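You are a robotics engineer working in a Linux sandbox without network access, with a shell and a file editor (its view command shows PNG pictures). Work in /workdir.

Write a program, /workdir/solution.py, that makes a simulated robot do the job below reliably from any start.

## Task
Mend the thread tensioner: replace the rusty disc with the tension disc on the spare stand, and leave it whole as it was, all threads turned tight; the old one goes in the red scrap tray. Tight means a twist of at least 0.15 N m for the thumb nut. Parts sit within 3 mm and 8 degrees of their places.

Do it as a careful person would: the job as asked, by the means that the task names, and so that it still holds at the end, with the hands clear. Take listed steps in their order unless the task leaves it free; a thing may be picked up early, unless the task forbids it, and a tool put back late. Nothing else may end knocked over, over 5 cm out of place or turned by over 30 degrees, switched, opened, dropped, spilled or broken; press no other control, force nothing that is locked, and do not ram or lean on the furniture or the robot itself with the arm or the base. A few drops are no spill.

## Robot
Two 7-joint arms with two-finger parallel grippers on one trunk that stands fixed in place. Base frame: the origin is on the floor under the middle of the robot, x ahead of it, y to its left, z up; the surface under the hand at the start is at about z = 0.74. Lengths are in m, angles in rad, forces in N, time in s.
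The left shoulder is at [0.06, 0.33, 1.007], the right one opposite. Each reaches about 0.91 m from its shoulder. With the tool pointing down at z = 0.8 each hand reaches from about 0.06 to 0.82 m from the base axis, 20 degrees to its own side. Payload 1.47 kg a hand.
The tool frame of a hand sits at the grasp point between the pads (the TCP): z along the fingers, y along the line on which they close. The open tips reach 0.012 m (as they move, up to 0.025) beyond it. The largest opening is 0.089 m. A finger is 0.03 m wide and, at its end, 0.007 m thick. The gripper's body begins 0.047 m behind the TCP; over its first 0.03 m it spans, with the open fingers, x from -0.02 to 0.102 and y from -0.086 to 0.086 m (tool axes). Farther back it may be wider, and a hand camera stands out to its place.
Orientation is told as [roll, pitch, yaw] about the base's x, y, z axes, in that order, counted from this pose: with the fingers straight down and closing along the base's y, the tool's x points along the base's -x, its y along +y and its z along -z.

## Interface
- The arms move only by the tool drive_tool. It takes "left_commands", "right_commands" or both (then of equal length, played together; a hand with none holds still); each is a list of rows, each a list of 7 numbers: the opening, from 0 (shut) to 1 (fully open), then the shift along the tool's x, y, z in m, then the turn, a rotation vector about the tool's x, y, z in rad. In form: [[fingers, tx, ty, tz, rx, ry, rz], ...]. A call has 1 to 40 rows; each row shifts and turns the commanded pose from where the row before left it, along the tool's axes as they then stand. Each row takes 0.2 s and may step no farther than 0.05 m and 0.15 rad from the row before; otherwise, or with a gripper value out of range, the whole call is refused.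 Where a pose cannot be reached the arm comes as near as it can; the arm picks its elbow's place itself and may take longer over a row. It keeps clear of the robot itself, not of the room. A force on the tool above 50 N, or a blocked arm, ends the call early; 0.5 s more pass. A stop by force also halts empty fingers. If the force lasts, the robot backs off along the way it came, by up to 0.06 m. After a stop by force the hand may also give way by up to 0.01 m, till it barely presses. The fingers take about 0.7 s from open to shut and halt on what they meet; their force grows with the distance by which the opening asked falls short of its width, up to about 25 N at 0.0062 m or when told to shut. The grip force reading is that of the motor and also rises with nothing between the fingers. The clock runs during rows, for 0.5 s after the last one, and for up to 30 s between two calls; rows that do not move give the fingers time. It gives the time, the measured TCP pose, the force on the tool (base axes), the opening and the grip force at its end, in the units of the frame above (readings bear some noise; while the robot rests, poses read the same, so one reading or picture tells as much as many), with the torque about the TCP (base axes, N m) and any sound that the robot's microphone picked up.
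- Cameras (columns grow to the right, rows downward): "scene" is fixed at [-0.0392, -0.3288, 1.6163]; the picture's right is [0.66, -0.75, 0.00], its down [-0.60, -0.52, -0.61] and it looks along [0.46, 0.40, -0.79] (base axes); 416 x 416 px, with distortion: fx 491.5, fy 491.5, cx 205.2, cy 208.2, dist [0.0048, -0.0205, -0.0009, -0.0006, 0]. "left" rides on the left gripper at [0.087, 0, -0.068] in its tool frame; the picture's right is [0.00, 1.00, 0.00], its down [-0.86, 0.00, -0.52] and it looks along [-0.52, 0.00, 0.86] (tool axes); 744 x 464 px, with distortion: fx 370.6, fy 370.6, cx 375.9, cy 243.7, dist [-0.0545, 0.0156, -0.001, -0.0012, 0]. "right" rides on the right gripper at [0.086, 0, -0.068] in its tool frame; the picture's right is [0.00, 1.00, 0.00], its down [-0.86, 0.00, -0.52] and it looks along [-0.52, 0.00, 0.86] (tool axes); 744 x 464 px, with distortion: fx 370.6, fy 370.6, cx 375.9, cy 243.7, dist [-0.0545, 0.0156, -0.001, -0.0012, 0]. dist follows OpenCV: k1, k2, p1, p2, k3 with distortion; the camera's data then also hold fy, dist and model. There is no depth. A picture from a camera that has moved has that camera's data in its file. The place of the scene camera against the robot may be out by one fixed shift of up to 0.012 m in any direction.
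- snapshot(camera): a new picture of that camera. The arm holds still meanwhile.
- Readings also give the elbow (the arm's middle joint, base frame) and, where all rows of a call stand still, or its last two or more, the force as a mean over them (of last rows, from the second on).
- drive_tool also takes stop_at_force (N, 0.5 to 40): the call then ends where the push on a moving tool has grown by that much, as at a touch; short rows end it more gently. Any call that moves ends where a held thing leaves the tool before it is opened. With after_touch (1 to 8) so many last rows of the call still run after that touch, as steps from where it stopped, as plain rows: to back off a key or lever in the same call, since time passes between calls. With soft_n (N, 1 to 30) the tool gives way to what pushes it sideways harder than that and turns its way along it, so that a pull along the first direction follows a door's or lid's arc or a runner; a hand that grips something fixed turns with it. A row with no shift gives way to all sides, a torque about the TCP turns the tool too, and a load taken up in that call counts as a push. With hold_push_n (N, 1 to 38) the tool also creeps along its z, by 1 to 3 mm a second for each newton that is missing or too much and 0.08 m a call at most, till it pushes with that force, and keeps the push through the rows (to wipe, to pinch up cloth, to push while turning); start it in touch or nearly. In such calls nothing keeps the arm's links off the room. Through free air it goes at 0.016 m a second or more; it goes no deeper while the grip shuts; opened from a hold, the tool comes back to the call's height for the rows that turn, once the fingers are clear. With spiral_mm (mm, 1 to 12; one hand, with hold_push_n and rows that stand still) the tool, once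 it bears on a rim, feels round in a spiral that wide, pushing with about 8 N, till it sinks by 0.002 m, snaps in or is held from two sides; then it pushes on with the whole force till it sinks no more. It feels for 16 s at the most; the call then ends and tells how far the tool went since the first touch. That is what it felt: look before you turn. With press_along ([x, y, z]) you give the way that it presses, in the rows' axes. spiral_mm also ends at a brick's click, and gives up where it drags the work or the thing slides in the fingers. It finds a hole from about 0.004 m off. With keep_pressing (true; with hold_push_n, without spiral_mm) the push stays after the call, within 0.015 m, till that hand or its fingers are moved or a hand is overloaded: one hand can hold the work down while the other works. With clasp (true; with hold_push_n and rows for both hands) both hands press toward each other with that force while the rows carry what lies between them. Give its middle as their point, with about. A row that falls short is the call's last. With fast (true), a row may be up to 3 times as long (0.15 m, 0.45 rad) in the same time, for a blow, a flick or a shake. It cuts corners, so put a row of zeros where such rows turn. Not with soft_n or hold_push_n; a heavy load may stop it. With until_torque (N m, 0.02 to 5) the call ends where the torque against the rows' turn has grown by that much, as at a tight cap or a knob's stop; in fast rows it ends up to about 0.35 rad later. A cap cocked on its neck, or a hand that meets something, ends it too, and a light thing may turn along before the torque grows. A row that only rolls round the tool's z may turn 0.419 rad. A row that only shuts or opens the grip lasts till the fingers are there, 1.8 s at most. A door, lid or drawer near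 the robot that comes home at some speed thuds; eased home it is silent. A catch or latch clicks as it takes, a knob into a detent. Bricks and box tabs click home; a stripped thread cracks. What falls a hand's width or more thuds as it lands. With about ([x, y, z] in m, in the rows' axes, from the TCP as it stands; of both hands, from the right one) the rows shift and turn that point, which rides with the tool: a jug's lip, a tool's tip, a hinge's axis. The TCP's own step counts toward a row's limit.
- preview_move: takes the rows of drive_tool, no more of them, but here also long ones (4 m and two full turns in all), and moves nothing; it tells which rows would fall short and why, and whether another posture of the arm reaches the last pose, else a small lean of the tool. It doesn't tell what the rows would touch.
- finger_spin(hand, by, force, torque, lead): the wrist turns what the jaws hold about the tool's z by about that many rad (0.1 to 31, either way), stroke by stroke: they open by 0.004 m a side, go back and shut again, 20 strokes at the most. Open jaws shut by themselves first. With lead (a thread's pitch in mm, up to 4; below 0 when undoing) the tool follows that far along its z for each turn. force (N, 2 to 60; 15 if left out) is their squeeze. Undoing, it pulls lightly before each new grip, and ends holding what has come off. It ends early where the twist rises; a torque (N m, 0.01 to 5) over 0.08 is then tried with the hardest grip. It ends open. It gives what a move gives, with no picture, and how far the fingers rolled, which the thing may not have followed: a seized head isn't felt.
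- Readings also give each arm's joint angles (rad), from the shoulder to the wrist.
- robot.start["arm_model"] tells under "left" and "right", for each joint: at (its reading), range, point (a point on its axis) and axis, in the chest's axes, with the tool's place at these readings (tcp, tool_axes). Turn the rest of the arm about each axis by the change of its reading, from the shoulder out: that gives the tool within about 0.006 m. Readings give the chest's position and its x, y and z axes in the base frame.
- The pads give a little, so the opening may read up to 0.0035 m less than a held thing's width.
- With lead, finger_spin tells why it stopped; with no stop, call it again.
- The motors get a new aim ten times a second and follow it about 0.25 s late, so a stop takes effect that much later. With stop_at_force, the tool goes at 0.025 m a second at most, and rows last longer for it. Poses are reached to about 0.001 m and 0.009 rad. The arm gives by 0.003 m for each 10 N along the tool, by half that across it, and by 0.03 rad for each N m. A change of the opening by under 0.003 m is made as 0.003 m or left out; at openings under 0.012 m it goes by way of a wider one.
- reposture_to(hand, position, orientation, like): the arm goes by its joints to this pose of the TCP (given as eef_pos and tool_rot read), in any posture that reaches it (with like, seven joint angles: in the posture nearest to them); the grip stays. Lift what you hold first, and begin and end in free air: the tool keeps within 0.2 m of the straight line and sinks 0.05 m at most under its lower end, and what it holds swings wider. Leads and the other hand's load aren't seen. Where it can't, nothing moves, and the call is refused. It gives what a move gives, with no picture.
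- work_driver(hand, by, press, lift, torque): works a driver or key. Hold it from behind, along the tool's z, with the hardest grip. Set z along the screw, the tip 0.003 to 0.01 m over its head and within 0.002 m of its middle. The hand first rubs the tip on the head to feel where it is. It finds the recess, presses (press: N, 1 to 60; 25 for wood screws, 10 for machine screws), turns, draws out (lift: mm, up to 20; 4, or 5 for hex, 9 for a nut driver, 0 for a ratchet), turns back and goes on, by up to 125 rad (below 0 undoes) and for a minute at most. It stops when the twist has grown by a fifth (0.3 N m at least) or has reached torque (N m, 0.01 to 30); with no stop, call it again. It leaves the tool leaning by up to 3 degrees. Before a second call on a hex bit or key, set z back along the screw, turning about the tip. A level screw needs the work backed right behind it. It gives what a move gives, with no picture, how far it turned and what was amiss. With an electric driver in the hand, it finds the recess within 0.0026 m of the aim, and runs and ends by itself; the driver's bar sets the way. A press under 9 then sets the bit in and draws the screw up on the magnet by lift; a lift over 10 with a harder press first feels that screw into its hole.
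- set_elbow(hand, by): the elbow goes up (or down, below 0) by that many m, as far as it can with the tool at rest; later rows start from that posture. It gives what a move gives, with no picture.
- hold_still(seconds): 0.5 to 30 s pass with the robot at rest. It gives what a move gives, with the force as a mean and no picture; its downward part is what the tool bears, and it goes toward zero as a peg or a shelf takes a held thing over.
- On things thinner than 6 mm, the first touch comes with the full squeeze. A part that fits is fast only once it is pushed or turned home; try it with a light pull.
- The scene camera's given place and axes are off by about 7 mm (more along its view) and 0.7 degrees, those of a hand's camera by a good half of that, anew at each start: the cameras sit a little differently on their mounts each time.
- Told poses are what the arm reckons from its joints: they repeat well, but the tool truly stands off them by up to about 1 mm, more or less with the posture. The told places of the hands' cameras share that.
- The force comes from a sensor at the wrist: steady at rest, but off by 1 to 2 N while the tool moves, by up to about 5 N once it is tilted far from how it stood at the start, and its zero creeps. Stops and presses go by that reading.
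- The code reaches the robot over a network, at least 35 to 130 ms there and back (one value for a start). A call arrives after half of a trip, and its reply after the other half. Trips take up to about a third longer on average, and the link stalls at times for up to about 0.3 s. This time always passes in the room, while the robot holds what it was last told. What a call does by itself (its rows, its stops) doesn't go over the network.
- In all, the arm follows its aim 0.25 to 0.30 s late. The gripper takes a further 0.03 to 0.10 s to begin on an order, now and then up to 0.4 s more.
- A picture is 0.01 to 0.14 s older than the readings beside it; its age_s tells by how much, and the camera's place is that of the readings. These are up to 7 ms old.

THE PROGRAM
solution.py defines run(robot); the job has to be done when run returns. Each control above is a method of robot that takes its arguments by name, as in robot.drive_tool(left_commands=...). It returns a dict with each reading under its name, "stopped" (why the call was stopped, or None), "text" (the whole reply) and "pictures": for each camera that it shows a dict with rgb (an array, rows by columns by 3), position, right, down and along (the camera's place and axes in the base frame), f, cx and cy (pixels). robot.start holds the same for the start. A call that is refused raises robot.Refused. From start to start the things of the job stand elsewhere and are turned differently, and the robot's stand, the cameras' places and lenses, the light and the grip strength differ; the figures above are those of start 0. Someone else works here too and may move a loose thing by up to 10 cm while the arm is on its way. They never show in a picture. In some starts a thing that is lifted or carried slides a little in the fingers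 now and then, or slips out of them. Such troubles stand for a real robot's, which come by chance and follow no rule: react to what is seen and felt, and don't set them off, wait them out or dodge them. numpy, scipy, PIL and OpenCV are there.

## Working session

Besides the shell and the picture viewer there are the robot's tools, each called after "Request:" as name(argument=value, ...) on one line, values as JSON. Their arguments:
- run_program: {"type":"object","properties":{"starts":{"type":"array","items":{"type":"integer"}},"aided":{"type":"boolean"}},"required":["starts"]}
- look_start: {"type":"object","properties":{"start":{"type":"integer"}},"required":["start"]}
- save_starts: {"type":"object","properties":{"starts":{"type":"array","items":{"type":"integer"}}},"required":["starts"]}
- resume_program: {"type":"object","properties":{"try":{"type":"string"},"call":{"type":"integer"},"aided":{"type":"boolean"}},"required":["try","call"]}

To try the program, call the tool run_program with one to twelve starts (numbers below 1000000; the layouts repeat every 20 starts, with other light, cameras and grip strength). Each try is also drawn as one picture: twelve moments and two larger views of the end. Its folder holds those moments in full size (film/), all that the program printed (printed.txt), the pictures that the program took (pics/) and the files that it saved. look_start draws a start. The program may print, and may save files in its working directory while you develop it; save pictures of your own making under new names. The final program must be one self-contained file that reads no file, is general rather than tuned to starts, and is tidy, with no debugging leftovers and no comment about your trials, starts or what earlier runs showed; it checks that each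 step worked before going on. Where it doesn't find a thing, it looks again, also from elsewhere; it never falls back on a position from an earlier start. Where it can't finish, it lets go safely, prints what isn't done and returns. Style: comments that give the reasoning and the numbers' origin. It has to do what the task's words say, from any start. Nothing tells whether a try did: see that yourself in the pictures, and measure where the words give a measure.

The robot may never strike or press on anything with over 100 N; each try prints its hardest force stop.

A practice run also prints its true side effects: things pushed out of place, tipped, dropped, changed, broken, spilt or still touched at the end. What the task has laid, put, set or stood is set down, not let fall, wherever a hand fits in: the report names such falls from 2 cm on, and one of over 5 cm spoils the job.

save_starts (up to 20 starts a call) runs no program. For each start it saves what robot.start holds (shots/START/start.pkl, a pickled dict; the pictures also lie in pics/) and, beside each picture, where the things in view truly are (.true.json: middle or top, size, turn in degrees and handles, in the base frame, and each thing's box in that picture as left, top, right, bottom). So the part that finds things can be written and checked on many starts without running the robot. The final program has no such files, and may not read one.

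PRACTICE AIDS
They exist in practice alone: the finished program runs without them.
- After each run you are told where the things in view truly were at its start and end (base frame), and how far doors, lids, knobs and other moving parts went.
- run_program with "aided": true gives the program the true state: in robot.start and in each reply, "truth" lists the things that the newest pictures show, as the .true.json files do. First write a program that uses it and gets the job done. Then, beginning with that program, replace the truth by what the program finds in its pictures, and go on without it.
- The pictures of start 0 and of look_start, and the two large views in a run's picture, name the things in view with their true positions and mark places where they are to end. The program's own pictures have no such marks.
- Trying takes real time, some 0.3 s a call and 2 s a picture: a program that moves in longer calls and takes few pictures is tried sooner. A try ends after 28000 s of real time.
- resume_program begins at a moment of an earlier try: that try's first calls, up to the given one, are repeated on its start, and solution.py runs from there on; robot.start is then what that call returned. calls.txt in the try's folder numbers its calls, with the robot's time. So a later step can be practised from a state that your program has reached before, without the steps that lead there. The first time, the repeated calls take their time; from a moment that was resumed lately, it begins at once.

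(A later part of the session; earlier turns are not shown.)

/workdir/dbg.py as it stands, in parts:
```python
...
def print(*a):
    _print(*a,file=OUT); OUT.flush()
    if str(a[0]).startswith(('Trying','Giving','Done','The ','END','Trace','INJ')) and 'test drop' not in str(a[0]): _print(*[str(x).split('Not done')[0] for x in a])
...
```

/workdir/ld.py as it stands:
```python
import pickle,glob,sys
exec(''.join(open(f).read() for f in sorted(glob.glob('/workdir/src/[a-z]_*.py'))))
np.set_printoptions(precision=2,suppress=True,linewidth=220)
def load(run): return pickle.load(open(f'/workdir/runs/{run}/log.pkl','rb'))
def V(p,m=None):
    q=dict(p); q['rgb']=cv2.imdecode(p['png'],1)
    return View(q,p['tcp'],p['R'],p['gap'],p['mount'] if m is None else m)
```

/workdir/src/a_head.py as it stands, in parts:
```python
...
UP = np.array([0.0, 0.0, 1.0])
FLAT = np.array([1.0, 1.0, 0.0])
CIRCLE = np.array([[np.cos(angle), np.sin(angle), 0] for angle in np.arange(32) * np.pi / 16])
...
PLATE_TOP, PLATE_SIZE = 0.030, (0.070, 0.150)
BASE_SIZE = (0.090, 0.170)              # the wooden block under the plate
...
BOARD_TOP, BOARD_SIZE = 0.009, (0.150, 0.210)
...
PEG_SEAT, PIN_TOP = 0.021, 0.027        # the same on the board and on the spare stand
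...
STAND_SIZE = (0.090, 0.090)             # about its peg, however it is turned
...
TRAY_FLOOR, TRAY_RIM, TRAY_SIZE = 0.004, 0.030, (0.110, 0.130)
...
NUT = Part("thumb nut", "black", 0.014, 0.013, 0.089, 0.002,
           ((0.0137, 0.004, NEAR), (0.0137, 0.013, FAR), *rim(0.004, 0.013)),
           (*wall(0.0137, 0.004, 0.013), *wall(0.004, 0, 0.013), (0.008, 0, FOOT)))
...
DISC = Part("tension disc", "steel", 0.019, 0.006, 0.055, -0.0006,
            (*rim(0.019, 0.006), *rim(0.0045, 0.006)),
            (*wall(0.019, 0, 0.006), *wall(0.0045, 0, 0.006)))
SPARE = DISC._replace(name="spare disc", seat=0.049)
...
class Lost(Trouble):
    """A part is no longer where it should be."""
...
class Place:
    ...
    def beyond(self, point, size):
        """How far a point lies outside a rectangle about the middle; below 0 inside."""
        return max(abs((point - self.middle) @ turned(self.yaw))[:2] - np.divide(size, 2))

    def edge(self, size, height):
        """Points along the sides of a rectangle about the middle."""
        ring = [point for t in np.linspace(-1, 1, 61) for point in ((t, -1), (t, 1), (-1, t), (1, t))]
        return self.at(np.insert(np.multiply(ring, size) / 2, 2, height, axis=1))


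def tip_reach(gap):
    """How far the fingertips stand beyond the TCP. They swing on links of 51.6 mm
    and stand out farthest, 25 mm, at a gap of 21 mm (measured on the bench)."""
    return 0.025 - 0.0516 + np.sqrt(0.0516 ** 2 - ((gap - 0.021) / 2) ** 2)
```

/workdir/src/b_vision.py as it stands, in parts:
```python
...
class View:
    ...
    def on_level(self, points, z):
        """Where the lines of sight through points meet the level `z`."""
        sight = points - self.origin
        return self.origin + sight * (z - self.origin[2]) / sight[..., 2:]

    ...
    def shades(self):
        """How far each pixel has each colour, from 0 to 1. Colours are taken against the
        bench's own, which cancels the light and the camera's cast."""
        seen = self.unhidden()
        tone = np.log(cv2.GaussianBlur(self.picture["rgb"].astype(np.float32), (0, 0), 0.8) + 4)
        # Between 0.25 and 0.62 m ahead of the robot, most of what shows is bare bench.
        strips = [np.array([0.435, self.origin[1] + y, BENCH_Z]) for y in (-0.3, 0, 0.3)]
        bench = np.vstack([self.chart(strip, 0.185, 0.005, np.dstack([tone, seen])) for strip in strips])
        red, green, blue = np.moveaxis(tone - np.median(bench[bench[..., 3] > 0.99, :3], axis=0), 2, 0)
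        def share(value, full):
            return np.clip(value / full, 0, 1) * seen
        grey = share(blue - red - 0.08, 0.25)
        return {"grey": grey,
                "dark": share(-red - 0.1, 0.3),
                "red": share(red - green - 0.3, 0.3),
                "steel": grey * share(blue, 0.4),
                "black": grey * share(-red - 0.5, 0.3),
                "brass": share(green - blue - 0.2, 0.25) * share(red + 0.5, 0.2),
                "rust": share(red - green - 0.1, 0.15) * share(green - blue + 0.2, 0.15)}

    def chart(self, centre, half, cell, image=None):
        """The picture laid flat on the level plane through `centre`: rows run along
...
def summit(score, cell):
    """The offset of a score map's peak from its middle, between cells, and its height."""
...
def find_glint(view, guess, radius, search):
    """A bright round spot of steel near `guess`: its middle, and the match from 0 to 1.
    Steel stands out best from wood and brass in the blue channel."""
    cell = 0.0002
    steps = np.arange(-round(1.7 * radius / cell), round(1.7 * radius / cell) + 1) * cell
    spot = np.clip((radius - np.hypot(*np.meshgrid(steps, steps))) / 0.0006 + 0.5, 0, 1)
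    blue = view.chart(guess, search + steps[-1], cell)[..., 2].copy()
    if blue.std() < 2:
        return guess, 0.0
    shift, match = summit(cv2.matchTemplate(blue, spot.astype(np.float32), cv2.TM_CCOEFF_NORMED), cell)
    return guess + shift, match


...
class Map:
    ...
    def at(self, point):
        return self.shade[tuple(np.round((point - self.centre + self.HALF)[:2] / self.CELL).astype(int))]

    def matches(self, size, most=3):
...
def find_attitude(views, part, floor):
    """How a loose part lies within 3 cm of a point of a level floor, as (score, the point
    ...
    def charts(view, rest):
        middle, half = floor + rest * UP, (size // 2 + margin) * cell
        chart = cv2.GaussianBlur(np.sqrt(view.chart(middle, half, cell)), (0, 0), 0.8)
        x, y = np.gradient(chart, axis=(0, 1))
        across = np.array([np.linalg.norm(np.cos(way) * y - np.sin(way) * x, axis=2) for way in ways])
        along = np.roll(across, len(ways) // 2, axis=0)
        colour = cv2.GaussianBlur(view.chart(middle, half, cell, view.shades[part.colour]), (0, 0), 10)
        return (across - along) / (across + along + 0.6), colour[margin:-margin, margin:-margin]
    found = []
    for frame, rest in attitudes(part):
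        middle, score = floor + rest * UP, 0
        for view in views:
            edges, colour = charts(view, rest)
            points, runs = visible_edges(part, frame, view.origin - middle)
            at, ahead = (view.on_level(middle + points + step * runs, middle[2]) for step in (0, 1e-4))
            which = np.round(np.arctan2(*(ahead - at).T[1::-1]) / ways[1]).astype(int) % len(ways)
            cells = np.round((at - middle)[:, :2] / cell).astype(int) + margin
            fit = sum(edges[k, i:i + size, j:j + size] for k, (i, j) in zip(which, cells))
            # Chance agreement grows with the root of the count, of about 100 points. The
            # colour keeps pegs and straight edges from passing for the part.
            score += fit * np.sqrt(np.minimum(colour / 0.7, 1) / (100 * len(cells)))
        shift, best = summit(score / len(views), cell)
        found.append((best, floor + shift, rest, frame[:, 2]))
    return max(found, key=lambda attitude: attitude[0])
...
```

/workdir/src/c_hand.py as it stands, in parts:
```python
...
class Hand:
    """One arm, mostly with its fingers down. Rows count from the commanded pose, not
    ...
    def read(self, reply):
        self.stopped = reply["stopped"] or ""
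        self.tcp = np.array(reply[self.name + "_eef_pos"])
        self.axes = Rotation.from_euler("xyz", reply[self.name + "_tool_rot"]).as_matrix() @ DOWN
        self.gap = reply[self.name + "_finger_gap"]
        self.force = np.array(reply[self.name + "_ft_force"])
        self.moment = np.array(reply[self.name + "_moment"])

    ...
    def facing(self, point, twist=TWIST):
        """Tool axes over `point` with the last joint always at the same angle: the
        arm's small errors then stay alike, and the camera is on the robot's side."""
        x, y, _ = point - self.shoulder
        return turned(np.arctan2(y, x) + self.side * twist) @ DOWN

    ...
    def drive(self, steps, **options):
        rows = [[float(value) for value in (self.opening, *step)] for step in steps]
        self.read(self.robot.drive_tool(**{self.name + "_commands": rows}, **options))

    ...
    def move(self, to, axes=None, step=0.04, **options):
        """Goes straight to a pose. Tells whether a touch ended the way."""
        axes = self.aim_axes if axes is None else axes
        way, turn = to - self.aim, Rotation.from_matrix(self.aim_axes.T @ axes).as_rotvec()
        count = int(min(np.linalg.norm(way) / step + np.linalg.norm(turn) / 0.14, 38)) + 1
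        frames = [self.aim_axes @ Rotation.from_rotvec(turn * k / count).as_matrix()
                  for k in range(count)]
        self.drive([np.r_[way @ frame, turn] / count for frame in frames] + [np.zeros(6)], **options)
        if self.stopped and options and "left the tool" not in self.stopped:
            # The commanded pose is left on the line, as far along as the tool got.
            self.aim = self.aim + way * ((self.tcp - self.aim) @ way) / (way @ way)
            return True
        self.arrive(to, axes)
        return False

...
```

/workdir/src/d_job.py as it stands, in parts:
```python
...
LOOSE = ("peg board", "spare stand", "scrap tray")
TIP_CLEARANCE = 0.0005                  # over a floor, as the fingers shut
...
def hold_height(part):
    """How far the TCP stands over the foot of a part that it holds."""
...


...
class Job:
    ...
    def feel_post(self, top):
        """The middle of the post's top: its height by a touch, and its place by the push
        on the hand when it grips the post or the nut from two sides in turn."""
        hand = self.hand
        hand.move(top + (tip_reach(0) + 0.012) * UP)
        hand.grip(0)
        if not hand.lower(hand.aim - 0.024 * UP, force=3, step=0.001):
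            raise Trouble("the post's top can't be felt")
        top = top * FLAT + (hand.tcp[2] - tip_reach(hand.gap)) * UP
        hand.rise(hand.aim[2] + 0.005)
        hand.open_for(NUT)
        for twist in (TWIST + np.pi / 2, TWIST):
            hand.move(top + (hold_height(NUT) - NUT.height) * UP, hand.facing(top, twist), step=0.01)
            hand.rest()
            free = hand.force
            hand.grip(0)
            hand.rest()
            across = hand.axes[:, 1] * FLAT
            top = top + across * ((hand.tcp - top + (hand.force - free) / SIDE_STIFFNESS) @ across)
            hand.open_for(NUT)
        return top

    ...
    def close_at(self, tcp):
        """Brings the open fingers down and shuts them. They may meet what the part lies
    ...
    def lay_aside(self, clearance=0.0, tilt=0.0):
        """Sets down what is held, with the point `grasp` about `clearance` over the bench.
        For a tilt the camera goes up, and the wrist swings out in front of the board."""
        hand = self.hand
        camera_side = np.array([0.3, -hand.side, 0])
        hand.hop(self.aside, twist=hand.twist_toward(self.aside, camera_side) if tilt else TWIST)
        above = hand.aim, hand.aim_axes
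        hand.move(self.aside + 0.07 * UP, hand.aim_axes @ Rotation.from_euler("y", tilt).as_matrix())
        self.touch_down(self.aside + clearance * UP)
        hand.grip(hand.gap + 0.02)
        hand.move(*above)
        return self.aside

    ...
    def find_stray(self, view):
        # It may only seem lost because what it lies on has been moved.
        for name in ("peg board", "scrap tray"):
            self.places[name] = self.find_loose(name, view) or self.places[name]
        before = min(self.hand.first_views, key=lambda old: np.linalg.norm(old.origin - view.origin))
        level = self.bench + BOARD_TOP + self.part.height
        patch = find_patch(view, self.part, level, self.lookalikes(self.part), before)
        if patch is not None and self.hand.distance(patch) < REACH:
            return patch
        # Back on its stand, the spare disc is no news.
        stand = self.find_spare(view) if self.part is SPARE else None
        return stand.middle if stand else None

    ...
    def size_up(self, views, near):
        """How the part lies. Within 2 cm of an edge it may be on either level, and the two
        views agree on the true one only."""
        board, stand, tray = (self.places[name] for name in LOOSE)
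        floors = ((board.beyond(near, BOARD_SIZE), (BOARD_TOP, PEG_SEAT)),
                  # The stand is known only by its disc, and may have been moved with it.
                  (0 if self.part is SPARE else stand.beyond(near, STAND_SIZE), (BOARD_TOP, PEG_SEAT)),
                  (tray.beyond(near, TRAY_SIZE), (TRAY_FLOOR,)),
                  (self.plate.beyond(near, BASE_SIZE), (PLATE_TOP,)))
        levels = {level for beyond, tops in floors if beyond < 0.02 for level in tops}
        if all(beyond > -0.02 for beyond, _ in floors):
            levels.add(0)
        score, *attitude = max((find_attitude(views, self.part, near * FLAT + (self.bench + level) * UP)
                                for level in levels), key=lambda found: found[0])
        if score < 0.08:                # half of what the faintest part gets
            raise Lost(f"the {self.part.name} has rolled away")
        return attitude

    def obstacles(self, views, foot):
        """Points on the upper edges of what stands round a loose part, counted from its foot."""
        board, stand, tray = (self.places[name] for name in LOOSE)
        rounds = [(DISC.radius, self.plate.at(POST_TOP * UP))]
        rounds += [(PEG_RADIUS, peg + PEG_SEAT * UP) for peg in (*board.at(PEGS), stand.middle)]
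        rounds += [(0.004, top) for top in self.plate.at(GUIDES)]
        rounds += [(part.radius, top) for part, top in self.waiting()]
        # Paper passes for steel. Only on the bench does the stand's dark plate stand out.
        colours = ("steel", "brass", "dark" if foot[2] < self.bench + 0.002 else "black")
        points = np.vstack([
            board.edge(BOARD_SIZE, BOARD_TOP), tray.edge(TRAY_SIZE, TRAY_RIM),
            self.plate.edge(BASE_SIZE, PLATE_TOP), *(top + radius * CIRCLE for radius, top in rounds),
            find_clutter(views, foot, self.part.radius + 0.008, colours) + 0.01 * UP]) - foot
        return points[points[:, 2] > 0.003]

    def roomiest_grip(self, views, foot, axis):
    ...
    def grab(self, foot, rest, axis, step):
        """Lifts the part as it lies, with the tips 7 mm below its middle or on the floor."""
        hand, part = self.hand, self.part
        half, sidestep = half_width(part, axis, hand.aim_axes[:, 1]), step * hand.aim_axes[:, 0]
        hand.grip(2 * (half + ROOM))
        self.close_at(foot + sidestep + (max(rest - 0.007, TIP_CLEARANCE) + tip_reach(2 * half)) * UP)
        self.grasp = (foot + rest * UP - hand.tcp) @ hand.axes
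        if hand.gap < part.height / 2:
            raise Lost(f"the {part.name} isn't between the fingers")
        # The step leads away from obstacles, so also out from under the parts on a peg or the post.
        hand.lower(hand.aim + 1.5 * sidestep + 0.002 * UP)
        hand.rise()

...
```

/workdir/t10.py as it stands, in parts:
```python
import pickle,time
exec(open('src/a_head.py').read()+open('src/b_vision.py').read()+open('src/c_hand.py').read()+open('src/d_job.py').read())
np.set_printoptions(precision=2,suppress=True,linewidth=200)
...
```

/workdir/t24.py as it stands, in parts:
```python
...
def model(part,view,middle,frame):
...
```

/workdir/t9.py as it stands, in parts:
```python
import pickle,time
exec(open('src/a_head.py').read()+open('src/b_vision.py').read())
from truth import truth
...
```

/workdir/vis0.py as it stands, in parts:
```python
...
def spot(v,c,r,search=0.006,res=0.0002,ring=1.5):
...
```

```bash
cd /workdir && rm -rf src_v5 && cp -r src src_v5 && python3 - <<'E'
def sub(f,a,b):
    s=open(f).read(); assert s.count(a)==1,(f,a,s.count(a)); open(f,'w').write(s.replace(a,b))
A,B,C,D='src/a_head.py','src/b_vision.py','src/c_hand.py','src/d_job.py'
sub(A,"ring = [point for t in np.linspace(-1, 1, 61) for point in ((t, -1), (t, 1), (-1, t), (1, t))]",
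      "ring = [xy for t in np.linspace(-1, 1, 61) for xy in ((t, -1), (t, 1), (-1, t), (1, t))]")
sub(B,'''        bench = np.vstack([self.chart(strip, 0.185, 0.005, np.dstack([tone, seen])) for strip in strips])
        red, green, blue = np.moveaxis(tone - np.median(bench[bench[..., 3] > 0.99, :3], axis=0), 2, 0)
''','''        layers = np.dstack([tone, seen])
        bench = np.vstack([self.chart(strip, 0.185, 0.005, layers) for strip in strips])
        wood = np.median(bench[bench[..., 3] > 0.99, :3], axis=0)
        red, green, blue = np.moveaxis(tone - wood, 2, 0)
''')
sub(B,'''    shift, match = summit(cv2.matchTemplate(blue, spot.astype(np.float32), cv2.TM_CCOEFF_NORMED), cell)
''','''    matches = cv2.matchTemplate(blue, spot.astype(np.float32), cv2.TM_CCOEFF_NORMED)
    shift, match = summit(matches, cell)
''')
sub(B,'''        return self.shade[tuple(np.round((point - self.centre + self.HALF)[:2] / self.CELL).astype(int))]
''','''        i, j, _ = np.round((point - self.centre + self.HALF) / self.CELL).astype(int)
        return self.shade[i, j]
''')
sub(B,'''        across = np.array([np.linalg.norm(np.cos(way) * y - np.sin(way) * x, axis=2) for way in ways])
''','''        across = np.linalg.norm([np.cos(way) * y - np.sin(way) * x for way in ways], axis=3)
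''')
sub(B,'''        colour = cv2.GaussianBlur(view.chart(middle, half, cell, view.shades[part.colour]), (0, 0), 10)
        return (across - along) / (across + along + 0.6), colour[margin:-margin, margin:-margin]
''','''        colour = view.chart(middle, half, cell, view.shades[part.colour])
        colour = cv2.GaussianBlur(colour, (0, 0), 10)[margin:-margin, margin:-margin]
        return (across - along) / (across + along + 0.6), colour
''')
sub(B,'''            at, ahead = (view.on_level(middle + points + step * runs, middle[2]) for step in (0, 1e-4))
''','''            at, ahead = view.on_level(middle + np.array([points, points + 1e-4 * runs]), middle[2])
''')
sub(C,'''        self.drive([np.r_[way @ frame, turn] / count for frame in frames] + [np.zeros(6)], **options)
''','''        steps = [np.r_[way @ frame, turn] / count for frame in frames]
        self.drive(steps + [np.zeros(6)], **options)
''')
sub(D,'''            hand.move(top + (hold_height(NUT) - NUT.height) * UP, hand.facing(top, twist), step=0.01)
''','''            foot = top - NUT.height * UP
            hand.move(foot + hold_height(NUT) * UP, hand.facing(top, twist), step=0.01)
''')
sub(D,'''        hand.move(self.aside + 0.07 * UP, hand.aim_axes @ Rotation.from_euler("y", tilt).as_matrix())
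''','''        tilted = hand.aim_axes @ Rotation.from_euler("y", tilt).as_matrix()
        hand.move(self.aside + 0.07 * UP, tilted)
''')
sub(D,"before = min(self.hand.first_views, key=lambda old: np.linalg.norm(old.origin - view.origin))",
      "before = min(self.hand.first_views, key=lambda old: np.linalg.norm(old.tcp - view.tcp))")
s=open(D).read()
i,j=s.index("        board, stand, tray = (self.places[name] for name in LOOSE)\n        floors"),s.index("        if score < 0.08")
s=s[:i]+'''        board, stand, tray = (self.places[name] for name in LOOSE)
        # The stand is known only by its disc, and may have been moved with it.
        off_stand = 0 if self.part is SPARE else stand.beyond(near, STAND_SIZE)
        supports = ((board.beyond(near, BOARD_SIZE), (BOARD_TOP, PEG_SEAT)),
                    (off_stand, (BOARD_TOP, PEG_SEAT)),
                    (tray.beyond(near, TRAY_SIZE), (TRAY_FLOOR,)),
                    (self.plate.beyond(near, BASE_SIZE), (PLATE_TOP,)))
        levels = {level for beyond, tops in supports if beyond < 0.02 for level in tops}
        if all(beyond > -0.02 for beyond, _ in supports):
            levels.add(0)
        floors = [near * FLAT + (self.bench + level) * UP for level in levels]
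        score, *attitude = max((find_attitude(views, self.part, floor) for floor in floors),
                               key=lambda found: found[0])
'''+s[j:]
open(D,'w').write(s)
sub(D,'''            board.edge(BOARD_SIZE, BOARD_TOP), tray.edge(TRAY_SIZE, TRAY_RIM),
            self.plate.edge(BASE_SIZE, PLATE_TOP), *(top + radius * CIRCLE for radius, top in rounds),
''','''            board.edge(BOARD_SIZE, BOARD_TOP),
            tray.edge(TRAY_SIZE, TRAY_RIM),
            self.plate.edge(BASE_SIZE, PLATE_TOP),
            *(top + radius * CIRCLE for radius, top in rounds),
''')
sub(D,'''        self.close_at(foot + sidestep + (max(rest - 0.007, TIP_CLEARANCE) + tip_reach(2 * half)) * UP)
''','''        tips = foot + sidestep + max(rest - 0.007, TIP_CLEARANCE) * UP
        self.close_at(tips + tip_reach(2 * half) * UP)
''')
E
cat >> dbg.py <<'E'
_arr=Hand.arrive
def arrive(self,to,axes):
    m=np.linalg.norm(self.tcp-to)
    if m>0.003: print('      MISS',CTX[-1],(self.tcp-to)*1000,self.stopped[:30])
    _arr(self,to,axes)
Hand.arrive=arrive
E
awk 'length>100{print FILENAME":"FNR": "$0}' src/*.py; ./build.sh dbg.py inj.py; python3 t35.py; python3 - <<'E'
import sys; sys.path.insert(0,'/workdir')
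from ld import *
L=load('023_start108'); print(find_attitude([V(L[68]),V(L[69])],DISC,np.array([0.455,0.088,0.77])))
E
```

```text
1356 solution.py
023_start108 [(np.float64(2.1), -0.008), (np.float64(1.8), 0)]
023_start109 [(np.float64(1.2), -0.008), (np.float64(3.9), 0)]
023_start110 [(np.float64(5.9), 0.004), (np.float64(0.5), 0.008)]
023_start106 [(np.float64(4.5), 0.008), (np.float64(0.9), -0.008)]
(np.float64(0.4846571126460473), array([0.45, 0.09, 0.77]), np.float64(0.003), array([0., 0., 1.]))
```

Request:
run_program(starts=[113,117,119,120,121,122], aided=true)

```text
start 113: the program ran to its end; ended at 612 s after 289 calls; force stops 0; side effects: none; picture: runs/027_start113/film.png
truly, at the start (base frame, m): tension disc middle [0.644, -0.139, 0.764], turned -92.0 degrees; tension disc middle [0.58, 0.06, 0.798], turned -90.0 degrees; brass collar middle [0.58, 0.06, 0.805], turned -90.0 degrees; cone spring middle [0.58, 0.06, 0.819], turned -90.0 degrees; thumb nut middle [0.58, 0.06, 0.835], turned -90.0 degrees; rusty disc middle [0.58, 0.06, 0.792], turned -90.0 degrees; red scrap tray top [0.452, -0.247, 0.744], turned -75.0 degrees; peg board middle [0.58, 0.31, 0.754], turned -90.0 degrees; scrap tray middle [0.452, -0.247, 0.755], turned -75.0 degrees
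truly, at the end (base frame, m): tension disc middle [0.581, 0.084, 0.788], turned 88.0 degrees; brass collar middle [0.621, 0.309, 0.765], turned -47.0 degrees; cone spring middle [0.54, 0.349, 0.771], turned -60.0 degrees; thumb nut middle [0.582, 0.243, 0.755], turned 127.0 degrees; rusty disc middle [0.58, 0.059, 0.792], turned -91.0 degrees; scrap tray middle [0.452, -0.247, 0.755], turned -75.0 degrees; peg board middle [0.58, 0.31, 0.754], turned -90.0 degrees
INJ thumb nut f=0.97 ([-3, 106, 6], 0) t=284
INJ brass collar f=0.76 ([-21, 169, 13], 180) t=447
INJ tension disc f=0.06 ([1, 25, 48], 113) t=520
Trying again: something is in the way of the tension disc.
Giving up: the tension disc is nowhere to be seen. 
END t=612 pics=70

start 117: the program ran to its end; ended at 1035 s after 510 calls; force stops 0; side effects: none; picture: runs/027_start117/film.png
truly, at the start (base frame, m): tension disc middle [0.529, -0.028, 0.764], turned -91.0 degrees; tension disc middle [0.43, 0.11, 0.798], turned -90.0 degrees; brass collar middle [0.43, 0.11, 0.805], turned -90.0 degrees; cone spring middle [0.43, 0.11, 0.819], turned -90.0 degrees; thumb nut middle [0.43, 0.11, 0.835], turned -90.0 degrees; rusty disc middle [0.43, 0.11, 0.792], turned -90.0 degrees; red scrap tray top [0.378, -0.195, 0.744], turned -66.0 degrees; scrap tray middle [0.378, -0.195, 0.755], turned -66.0 degrees; spare stand middle [0.519, -0.028, 0.754], turned -91.0 degrees; peg board middle [0.43, 0.36, 0.754], turned -90.0 degrees; leaflet middle [0.702, -0.002, 0.873], turned -97.0 degrees
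truly, at the end (base frame, m): felt washer middle [0.43, 0.11, 0.786], turned -90.0 degrees; tension disc middle [0.498, 0.039, 0.743], turned 75.0 degrees; tension disc middle [0.469, 0.428, 0.764], turned -75.0 degrees; brass collar middle [0.457, 0.378, 0.758], turned -177.0 degrees; cone spring middle [0.389, 0.399, 0.771], turned 9.0 degrees; thumb nut middle [0.47, 0.289, 0.767], turned 119.0 degrees; peg board middle [0.43, 0.36, 0.754], turned -90.0 degrees; scrap tray middle [0.378, -0.195, 0.755], turned -66.0 degrees
INJ cone spring f=0.99 ([-23, 199, 18], 98) t=306
INJ brass collar f=0.16 ([23, 27, 34], 0) t=468
INJ tension disc f=0.81 ([-5, 260, 12], 180) t=589
INJ spare disc f=0.87 ([68, -70, 3], 180) t=781
Trying again: something is in the way of the spare disc.
Trying again: something is in the way of the spare disc.
Trying again: something is in the way of the spare disc.
Trying again: something is in the way of the spare disc.
Trying again: something is in the way of the spare disc.
Trying again: something is in the way of the spare disc.
Trying again: something is in the way of the spare disc.
Giving up: the spare disc keeps getting away. 
END t=1035 pics=117

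start 119: the program ran to its end; ended at 1219 s after 676 calls; force stops 0; side effects: none; picture: runs/027_start119/film.png
truly, at the start (base frame, m): tension disc middle [0.541, -0.11, 0.764], turned -64.0 degrees; tension disc middle [0.43, 0.06, 0.798], turned -90.0 degrees; brass collar middle [0.43, 0.06, 0.805], turned -90.0 degrees; cone spring middle [0.43, 0.06, 0.819], turned -90.0 degrees; thumb nut middle [0.43, 0.06, 0.835], turned -90.0 degrees; rusty disc middle [0.43, 0.06, 0.792], turned -90.0 degrees; red scrap tray top [0.34, -0.218, 0.744], turned -80.0 degrees; peg board middle [0.43, 0.31, 0.754], turned -90.0 degrees; leaflet middle [0.699, 0.189, 0.873], turned -70.0 degrees; scrap tray middle [0.34, -0.218, 0.755], turned -80.0 degrees; spare stand middle [0.532, -0.114, 0.754], turned -64.0 degrees
truly, at the end (base frame, m): tension disc middle [0.43, 0.06, 0.792], turned -78.0 degrees; tension disc middle [0.43, 0.059, 0.798], turned 19.0 degrees; brass collar middle [0.429, 0.059, 0.805], turned 32.0 degrees; cone spring middle [0.429, 0.059, 0.819], turned -97.0 degrees; thumb nut middle [0.31, 0.15, 0.746], turned 20.0 degrees; peg board middle [0.43, 0.31, 0.754], turned -90.0 degrees; scrap tray middle [0.34, -0.217, 0.755], turned -80.0 degrees
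INJ brass collar f=0.96 ([33, 234, 19], 35) t=328
INJ tension disc f=0.86 ([33, 281, 12], 0) t=446
INJ rusty disc f=0.26 ([-92, 8, 3], 0) t=599
INJ spare disc f=0.80 ([100, -23, 3], 0) t=680
INJ tension disc f=0.17 ([37, 281, 12], 0) t=763
INJ brass collar f=0.30 ([16, 229, 13], 180) t=844
INJ cone spring f=0.06 ([-37, 262, 19], 0) t=953
Trying again: the thumb nut or its peg isn't to be seen on the peg board.
INJ thumb nut f=0.83 ([-88, 112, 6], 180) t=1101
Giving up: the left arm fell short of its way (). 
END t=1219 pics=144

start 120: the program ran to its end; ended at 1283 s after 656 calls; force stops 0; side effects: none; picture: runs/027_start120/film.png
truly, at the start (base frame, m): tension disc middle [0.584, -0.088, 0.764], turned -65.0 degrees; tension disc middle [0.48, 0.11, 0.798], turned -90.0 degrees; brass collar middle [0.48, 0.11, 0.805], turned -90.0 degrees; cone spring middle [0.48, 0.11, 0.819], turned -90.0 degrees; thumb nut middle [0.48, 0.11, 0.835], turned -90.0 degrees; rusty disc middle [0.48, 0.11, 0.792], turned -90.0 degrees; red scrap tray top [0.345, -0.193, 0.744], turned -85.0 degrees; scrap tray middle [0.345, -0.193, 0.755], turned -85.0 degrees; spare stand middle [0.575, -0.092, 0.754], turned -65.0 degrees; peg board middle [0.48, 0.36, 0.754], turned -90.0 degrees; leaflet middle [0.701, 0.223, 0.873], turned -99.0 degrees
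truly, at the end (base frame, m): tension disc middle [0.48, 0.111, 0.792], turned -45.0 degrees; tension disc middle [0.481, 0.11, 0.798], turned -169.0 degrees; brass collar middle [0.481, 0.11, 0.805], turned -87.0 degrees; cone spring middle [0.479, 0.11, 0.819], turned -90.0 degrees; thumb nut middle [0.48, 0.11, 0.835], turned 132.0 degrees; peg board middle [0.48, 0.36, 0.754], turned -90.0 degrees
INJ cone spring f=0.51 ([-21, 132, 10], 0) t=300
INJ tension disc f=0.04 ([-69, 40, 3], 180) t=449
INJ rusty disc f=0.53 ([-43, -116, 3], 0) t=559
INJ cone spring f=0.75 ([-12, 120, 9], 98) t=819
INJ thumb nut f=0.01 ([48, 128, 6], 0) t=977
Done: the spare disc is fitted, the nut is tight and the rusty disc is in the tray.
END t=1283 pics=126

start 121: the program ran to its end; ended at 1228 s after 685 calls; force stops 0; side effects: none; picture: runs/027_start121/film.png
truly, at the start (base frame, m): tension disc middle [0.603, 0.053, 0.764], turned -103.0 degrees; tension disc middle [0.58, 0.21, 0.798], turned -90.0 degrees; brass collar middle [0.58, 0.21, 0.805], turned -90.0 degrees; cone spring middle [0.58, 0.21, 0.819], turned -90.0 degrees; thumb nut middle [0.58, 0.21, 0.835], turned -90.0 degrees; rusty disc middle [0.58, 0.21, 0.792], turned -90.0 degrees; red scrap tray top [0.515, -0.128, 0.744], turned -117.0 degrees; peg board middle [0.58, 0.46, 0.754], turned -90.0 degrees; scrap tray middle [0.515, -0.128, 0.755], turned -117.0 degrees; spare stand middle [0.594, 0.056, 0.754], turned -103.0 degrees
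truly, at the end (base frame, m): tension disc middle [0.58, 0.209, 0.792], turned -123.0 degrees; tension disc middle [0.58, 0.209, 0.798], turned 43.0 degrees; brass collar middle [0.58, 0.21, 0.805], turned -82.0 degrees; cone spring middle [0.581, 0.21, 0.819], turned -119.0 degrees; thumb nut middle [0.775, 0.246, 0.754], turned -85.0 degrees; rusty disc middle [0.517, -0.128, 0.747], turned -176.0 degrees; red scrap tray top [0.515, -0.128, 0.744], turned -117.0 degrees; peg board middle [0.58, 0.462, 0.754], turned -90.0 degrees
INJ cone spring f=0.22 ([-199, 28, 9], 98) t=317
INJ rusty disc f=0.84 ([-38, -202, 3], 0) t=541
INJ spare disc f=0.85 ([5, -34, 33], 0) t=622
INJ tension disc f=0.75 None t=746
Trying again: it slipped out of the fingers.
INJ brass collar f=0.90 ([8, 39, 34], 0) t=857
Trying again: something is in the way of the brass collar.
Trying again: something is in the way of the brass collar.
Trying again: it slipped out of the fingers.
INJ cone spring f=0.71 ([-13, 101, 10], 0) t=1067
INJ thumb nut f=0.93 ([196, 36, 14], 90) t=1194
Giving up: the thumb nut is nowhere to be seen. 
END t=1228 pics=140

start 122: the program ran to its end; ended at 308 s after 110 calls; force stops 0; side effects: tn nut on the floor; picture: runs/027_start122/film.png
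truly, at the start (base frame, m): tension disc middle [0.538, -0.086, 0.764], turned -59.0 degrees; tension disc middle [0.43, 0.11, 0.798], turned -90.0 degrees; brass collar middle [0.43, 0.11, 0.805], turned -90.0 degrees; cone spring middle [0.43, 0.11, 0.819], turned -90.0 degrees; thumb nut middle [0.43, 0.11, 0.835], turned -90.0 degrees; rusty disc middle [0.43, 0.11, 0.792], turned -90.0 degrees; red scrap tray top [0.353, -0.122, 0.744], turned -120.0 degrees; scrap tray middle [0.353, -0.122, 0.755], turned -120.0 degrees; spare stand middle [0.53, -0.091, 0.754], turned -59.0 degrees; peg board middle [0.43, 0.36, 0.754], turned -90.0 degrees
truly, at the end (base frame, m): tension disc middle [0.538, -0.086, 0.764], turned -59.0 degrees; tension disc middle [0.43, 0.11, 0.798], turned -90.0 degrees; brass collar middle [0.43, 0.11, 0.805], turned -90.0 degrees; cone spring middle [0.43, 0.11, 0.819], turned -90.0 degrees; rusty disc middle [0.43, 0.11, 0.792], turned -90.0 degrees; red scrap tray top [0.353, -0.122, 0.744], turned -120.0 degrees; peg board middle [0.43, 0.36, 0.754], turned -90.0 degrees
INJ thumb nut f=0.57 ([-677, 481, -726], 90) t=273
Giving up: the thumb nut is nowhere to be seen. 
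END t=308 pics=32
```

```bash
cd /workdir && cat > t37.py <<'E'
import glob,re
for f in sorted(glob.glob('runs/0[12]*/dbg.txt')):
    if f[5:8]<'014': continue
    ls=open(f).read().split('\n')
    for i,l in enumerate(ls):
        if l.startswith('Trying') and ('slipped' in l or 'slid' in l or 'fell off' in l or 'stayed' in l):
            j=i-1
            while ls[j].strip().startswith('!!'): j-=1
            where=[re.sub(r'\s+Lost.*','',x.strip()[3:]) for x in ls[j+1:i]]
            thud='THUD' if any('thud' in x for x in ls[max(j-1,0):i+3]) else ''
            nxt=[x.strip() for x in ls[i+1:i+12] if x.strip().startswith(('size_up','take_from_post','lay_aside','Giving'))][:1]
            nxt=re.sub(r'array|np.float64|[()]|\s+',' ',nxt[0]) if nxt else ''
            nxt=re.sub(r' +',' ',nxt)
            print(f[5:8],f[14:-8],'OUT' if 'slipped' in l else l[-22:-16],'/'.join(w.split()[0] for w in where)[:40],where[-1].split()[-1] if where else '',thud,'->',re.sub(r"(thumb|cone|brass|tension|spare|rusty) \w+|'#\d+' ?,",'',nxt)[:52])
E
python3 t37.py; grep -h MISS runs/027*/dbg.txt | sed 's/  */ /g' | grep -v "left the\|stopped in" | head -20
```

```text
014 11 s slid check_grasp/slip_over/put_on_post spring  -> lay_aside  t=545
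014 16 t stay let_go/put_on_board nut  -> size_up  [583.2, 244. , 741.1] , [573.6, 243.4, 762.
014 16 s slid check_grasp/slip_over/put_on_board disc  -> lay_aside  t=449
014 16 OUT take/retrieve disc  -> size_up  [426.6, 40.6, 741.1] , [427.6, 41. , 741.1]
014 16 t stay let_go/put_on_board disc  -> size_up  [587.5, 384.5, 741.1] , [577.3, 385. , 762.
014 18 OUT put_in_tray disc THUD -> size_up  [ 428.1, -161.5, 740.6] , [ 430.3, -160.8, 
017 0 s slid check_grasp/take/retrieve spring  -> lay_aside  t=377
017 0 s slid check_grasp/take/retrieve spring  -> lay_aside  t=420
017 0 s slid check_grasp/slip_over/put_on_board spring  -> lay_aside  t=467
017 0 s slid check_grasp/take/retrieve spring  -> lay_aside  t=512
017 0 s slid check_grasp/take/retrieve spring  -> Giving up: the  keeps getting away. Not done: take o
017 18 s slid check_grasp/slip_over/put_on_board nut  -> lay_aside  t=282
017 5 s slid check_grasp/take/retrieve spring  -> lay_aside  t=475
017 5 s slid check_grasp/take/retrieve spring  -> lay_aside  t=518
017 5 s slid check_grasp/take/retrieve spring  -> lay_aside  t=562
017 5 s slid check_grasp/take/retrieve spring  -> lay_aside  t=606
017 5 s slid check_grasp/take/retrieve spring  -> Giving up: the  keeps getting away. Not done: take o
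018 103 OUT visit/put_on_board disc  -> size_up  [521.2, 421.7, 740.4] , [527.3, 426.5, 740.
018 103 OUT take/retrieve disc  -> size_up  [556.7, 410.8, 740.4] , [562.8, 415.5, 740.
018 103 s slid check_grasp/slip_over/put_on_post spring  -> lay_aside  t=754
018 104 s slid check_grasp/slip_over/put_on_board spring  -> lay_aside  t=305
018 105 s slid check_grasp/take/take_from_post spring  -> lay_aside  t=301
018 105 OUT put_on_post spring THUD -> size_up  [429.3, 287. , 740.6] , [436.7, 289.1, 744.
018 105 s slid check_grasp/take/retrieve spring  -> lay_aside  t=625
018 105 s slid check_grasp/take/retrieve spring  -> lay_aside  t=670
020 103 OUT visit/put_on_board collar THUD -> size_up   [-46.8, 129.1, 0. ] , 'tilt 0 yaw 0', [0.2
020 114 s slid check_grasp/take/retrieve spring  -> lay_aside  t=796
021 103 OUT    -> size_up   [ 7.9, 240. , 9. ] , 'tilt 0 yaw 0', [0.19
022 108 s slid check_grasp/slip_over/put_on_board nut  -> lay_aside  t=269
022 108 OUT take/take_from_post spring  -> take_from_post  t=341
022 108 OUT take/retrieve disc  -> size_up   [ 55.2, -113.9, 0. ] , 'tilt 0 yaw 0', [0.
022 110 OUT take/retrieve spring  -> size_up   [-107.3, 99.5, 0. ] , 'tilt 0 yaw 0', [0.2
022 110 s slid check_grasp/slip_over/put_on_post disc  -> lay_aside  t=952
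022 110 OUT take/take_from_board collar  -> size_up   [ 37.8, 249.2, 21. ] , 'tilt 0 yaw 0', [0.
022 110 OUT lay_aside/retrieve collar THUD -> size_up   [-100.6, 88.7, 0. ] , 'tilt 0 yaw 0', [0.6
022 110 OUT lay_aside/retrieve spring THUD -> size_up   [-89.9, 62.4, 0. ] , 'tilt 99 yaw 100', [0
022 110 OUT grab/retrieve nut THUD -> size_up   [-151.1, 116. , 0. ] , 'tilt 0 yaw 0', [0.
022 111 s slid check_grasp/slip_over/put_on_board spring  -> lay_aside  t=345
022 111 OUT take/retrieve collar  -> size_up   [-119. , 90.5, 0. ] , 'tilt 0 yaw 0', [0.5
022 111 OUT lay_aside/retrieve disc THUD -> size_up   [-102.6, 69.3, 0. ] , 'tilt 0 yaw 0', [0.5
023 108 OUT take/retrieve collar  -> size_up   [-118.9, 88. , 0. ] , 'tilt 0 yaw 0', [0.4
023 110 OUT lay_aside/retrieve nut THUD -> size_up   [-87.2, 109.4, 0. ] , 'tilt 90 yaw 10', [0
023 110 OUT visit/put_on_board collar THUD -> size_up   [ 30.5, 212.7, 9. ] , 'tilt 0 yaw 0', [0.2
023 110 OUT take/retrieve disc  -> size_up   [-72.9, -92.3, 0. ] , 'tilt 0 yaw 0', [0.4
023 110 OUT grab/retrieve disc  -> size_up   [ -8., 119., 0.] , 'tilt 0 yaw 0', [0.58],
023 110 OUT lay_aside/retrieve disc THUD -> size_up   [-65.7, 92.9, 0. ] , 'tilt 0 yaw 0', [0.59
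024 112 OUT visit/put_on_board nut  -> size_up   [155.3, 202.2, 0. ] , 'tilt 180 yaw 0', [0
024 112 s slid check_grasp/slip_over/put_on_board spring  -> lay_aside  t=449
024 118 s slid check_grasp/put_in_tray disc  -> lay_aside  t=507
024 118 OUT lay_aside/retrieve disc THUD -> size_up   [-141.9, 179.5, 0. ] , 'tilt 0 yaw 0', [0.
024 118 OUT slip_over/put_on_post disc  -> take_from_post  t=657
027 121 OUT take/take_from_board collar  -> size_up   [ 40.4, 253.3, 21. ] , 'tilt 0 yaw 0', [0.
027 121 OUT take/retrieve collar  -> size_up   [-128.2, 92.9, 0. ] , 'tilt 0 yaw 0', [0.5
 MISS touch_down thumb nut [ 0.4 -0.3 28.2] 
```

```bash
cd /workdir && grep -h "touch_down" runs/02[0-7]*/dbg.txt | grep -v "rusty\|!!" | grep "2[89]\.[0-9]*))$\|30\.[0-9]*))$" | sed 's/.*array(\[\(.*\)\]), \[.*/\1/' | awk '{printf "%s\n",$0}' | sort | uniq -c | awk '$4+0>0.05 || $4+0<-0.05' | sort -k1,1nr | head -24; cat > t38.py <<'E'
from ld import *
st=pickle.load(open('shots/0/start.pkl','rb'))
class R: start=st
h=Hand(R,'left'); print(np.round(h.model['range'],2).tolist()); print(np.round(h.model['point'],3).tolist(),h.model['tcp'])
print(np.round(Hand(R,'right').model['range'],2).tolist())
E
python3 t38.py; tail -8 runs/027_start119/dbg.txt | cut -c1-200
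```

```text
      8  1.1, -0.8, -2.2,  2.8,  0.4,  0.8, -2.6
      5 -0. ,  0.6, -0.6,  2.4,  1.4,  1.6, -3. 
      4  0.7, -1.6, -2.5,  2.9, -1.1,  0.7, -1.5
      2  0.4,  0.5, -0.5,  2.6,  1.8,  1.5, -3. 
      2  1.5, -0.8, -2.2,  2.7,  0.8,  0.7, -2.8
      2 -0.2,  0.6, -0.3,  2.3,  1.4,  1.5, -2.9
      1  0.1,  0.2, -0.1,  2.5,  0. ,  0.5, -2.3
      1  0.4,  0.1,  0.1,  2.5, -0. ,  0.5, -2.2
      1  0.5,  0.5, -0.6,  2.6,  1.8,  1.5, -3. 
      1  1.1, -0.8, -2.2,  2.7,  0.4,  0.8, -2.6
      1  1.1, -0.9, -2.1,  2.9,  0.3,  0.6, -2.5
      1  1.1, -0.9, -2.1,  2.9,  0.4,  0.6, -2.6
      1  1.2, -0.8, -2.2,  2.8,  0.4,  0.8, -2.6
      1 -0. ,  0.6, -0.5,  2.4,  1.4,  1.6, -3. 
      1 -0.1,  0.6, -0.5,  2.4,  1.4,  1.6, -3. 
[[-3.05, 3.05], [-2.02, 2.06], [-3.05, 3.05], [-0.05, 3.16], [-3.05, 3.05], [-1.66, 3.11], [-3.05, 3.05]]
[[0.06, 0.33, 0.0], [0.06, 0.33, 0.0], [-0.044, 0.459, 0.242], [-0.006, 0.436, 0.27], [0.274, 0.247, 0.365], [0.274, 0.247, 0.365], [0.335, 0.202, 0.268]] [0.3352, 0.202, 0.118]
[[-3.05, 3.05], [-2.02, 2.06], [-3.05, 3.05], [-0.05, 3.16], [-3.05, 3.05], [-1.66, 3.11], [-3.05, 3.05]]
      !! touch_down thumb nut  Trouble the left arm fell short of its way ()
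    !! lay_aside thumb nut  Trouble the left arm fell short of its way ()
  !! retrieve thumb nut  Trouble the left arm fell short of its way ()
Giving up: the left arm fell short of its way (). Not done: refit the thumb nut.
lay_aside thumb nut  t=1199
      lower True [ 0.6 -1.1 26.4] [-0.1 -0.2  0.8]
  touch_down thumb nut  (np.float64(7.21489095263983), array([ 0.6, -0.1, -0. ,  2.8, -0. ,  0.4, -2.2]), [0.0839, 0.3119, 1.3031], np.float64(26.0203919224703))
END t=1219 pics=144
```

```bash
cd /workdir && cat build.sh && wc -l src/*.py && cat src/a_head.py
```

```text
#!/bin/bash
cd /workdir; cat src/[a-z]_*.py "$@" > solution.py; python3 -c "import solution" && wc -l solution.py
  111 src/a_head.py
  313 src/b_vision.py
  163 src/c_hand.py
  636 src/d_job.py
 1223 total
"""Mend the thread tensioner: swap its rusty disc for the spare one.

From the top, the post carries the thumb nut, the cone spring, the brass collar,
a tension disc, the rusty disc and a felt washer. The first four are parked on
the peg board, the rusty disc goes into the tray, and the stack is built up
again on the spare disc. The hand on the board's side does all the fitting; the
other one only fetches and carries what lies beyond its reach.

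Lengths are in m, angles in rad, forces in N. Heights are counted from the bench.
"""
from collections import namedtuple
from functools import cache, cached_property, partial
from itertools import combinations

import cv2
import numpy as np
from scipy.optimize import least_squares
from scipy.spatial.transform import Rotation

UP = np.array([0.0, 0.0, 1.0])
FLAT = np.array([1.0, 1.0, 0.0])
CIRCLE = np.array([[np.cos(angle), np.sin(angle), 0] for angle in np.arange(32) * np.pi / 16])
BENCH_Z = 0.74                          # as the task gives it; refined by a touch

# The make of the things, measured by touch and with a calibrated camera.
POST_TOP = 0.102                        # level with the top of the tight nut
THREAD_START = 0.096                    # the nut's foot, set on but not yet turned
PLATE_TOP, PLATE_SIZE = 0.030, (0.070, 0.150)
BASE_SIZE = (0.090, 0.170)              # the wooden block under the plate
SCREWS = np.array([[x, y, 0.0321] for x in (-0.024, 0.024) for y in (-0.064, 0.064)])
GUIDES = np.array([[0, y, 0.057] for y in (-0.058, 0.058)])     # the tops of two wires
BOARD_TOP, BOARD_SIZE = 0.009, (0.150, 0.210)
PEGS = np.array([[0.04, -0.07, 0], [-0.04, 0.04, 0], [0.04, 0, 0], [0.04, 0.07, 0]])
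PEG_SEAT, PIN_TOP = 0.021, 0.027        # the same on the board and on the spare stand
PEG_RADIUS = 0.009                      # below the seat
STAND_SIZE = (0.090, 0.090)             # about its peg, however it is turned
PIN_GLINT = 0.0265                      # the middle of the pin's bright, chamfered end
TRAY_FLOOR, TRAY_RIM, TRAY_SIZE = 0.004, 0.030, (0.110, 0.130)

# seat: where the part's foot belongs on the post; bare: how much of its wall the
# fingertips leave free below them, so as to miss the part beneath; arcs: the edges
# that show best while it stands upright, as (radius, height, side toward or away from
# the camera); rings: all its round edges, as (radius, height, face that they bound).
Part = namedtuple("Part", "name colour radius height seat bare arcs rings")
NEAR, FAR = 0.0, np.pi
TOP, FOOT, COIL = 1, -1, 0


def rim(radius, height):
    return (radius, height, NEAR), (radius, height, FAR)


def wall(radius, low, high):
    return (radius, low, FOOT), (radius, high, TOP)


NUT = Part("thumb nut", "black", 0.014, 0.013, 0.089, 0.002,
           ((0.0137, 0.004, NEAR), (0.0137, 0.013, FAR), *rim(0.004, 0.013)),
           (*wall(0.0137, 0.004, 0.013), *wall(0.004, 0, 0.013), (0.008, 0, FOOT)))
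SPRING = Part("cone spring", "steel", 0.011, 0.020, 0.069, 0.0012,
              ((0.0106, 0.001, NEAR), (0.0078, 0.019, FAR)),
              tuple(zip(np.linspace(0.0106, 0.0078, 7), np.linspace(0.001, 0.019, 7),
                        (FOOT, *[COIL] * 5, TOP))))
COLLAR = Part("brass collar", "brass", 0.013, 0.008, 0.061, 0.0012,
              ((0.013, 0.0, NEAR), *rim(0.013, 0.008), *rim(0.0045, 0.008)),
              (*wall(0.013, 0, 0.008), *wall(0.0045, 0, 0.008)))
# The pads end 2 mm short of the tips: a disc comes alone for a `bare` of -2.8 to 1.7 mm.
DISC = Part("tension disc", "steel", 0.019, 0.006, 0.055, -0.0006,
            (*rim(0.019, 0.006), *rim(0.0045, 0.006)),
            (*wall(0.019, 0, 0.006), *wall(0.0045, 0, 0.006)))
SPARE = DISC._replace(name="spare disc", seat=0.049)
RUSTY = SPARE._replace(name="rusty disc", colour="rust")


class Trouble(Exception):
    """A step did not work, and trying again did not help."""


class Lost(Trouble):
    """A part is no longer where it should be."""


def turned(yaw):
    return Rotation.from_euler("z", yaw).as_matrix()


class Place:
    """Where a thing stands: its middle, on the bench's level, and its yaw."""

    def __init__(self, middle, yaw=0.0):
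        self.middle, self.yaw = middle, yaw

    def at(self, points):
        return self.middle + points @ turned(self.yaw).T

    def beyond(self, point, size):
        """How far a point lies outside a rectangle about the middle; below 0 inside."""
        return max(abs((point - self.middle) @ turned(self.yaw))[:2] - np.divide(size, 2))

    def edge(self, size, height):
        """Points along the sides of a rectangle about the middle."""
        ring = [xy for t in np.linspace(-1, 1, 61) for xy in ((t, -1), (t, 1), (-1, t), (1, t))]
        return self.at(np.insert(np.multiply(ring, size) / 2, 2, height, axis=1))


def tip_reach(gap):
    """How far the fingertips stand beyond the TCP. They swing on links of 51.6 mm
    and stand out farthest, 25 mm, at a gap of 21 mm (measured on the bench)."""
    return 0.025 - 0.0516 + np.sqrt(0.0516 ** 2 - ((gap - 0.021) / 2) ** 2)
```

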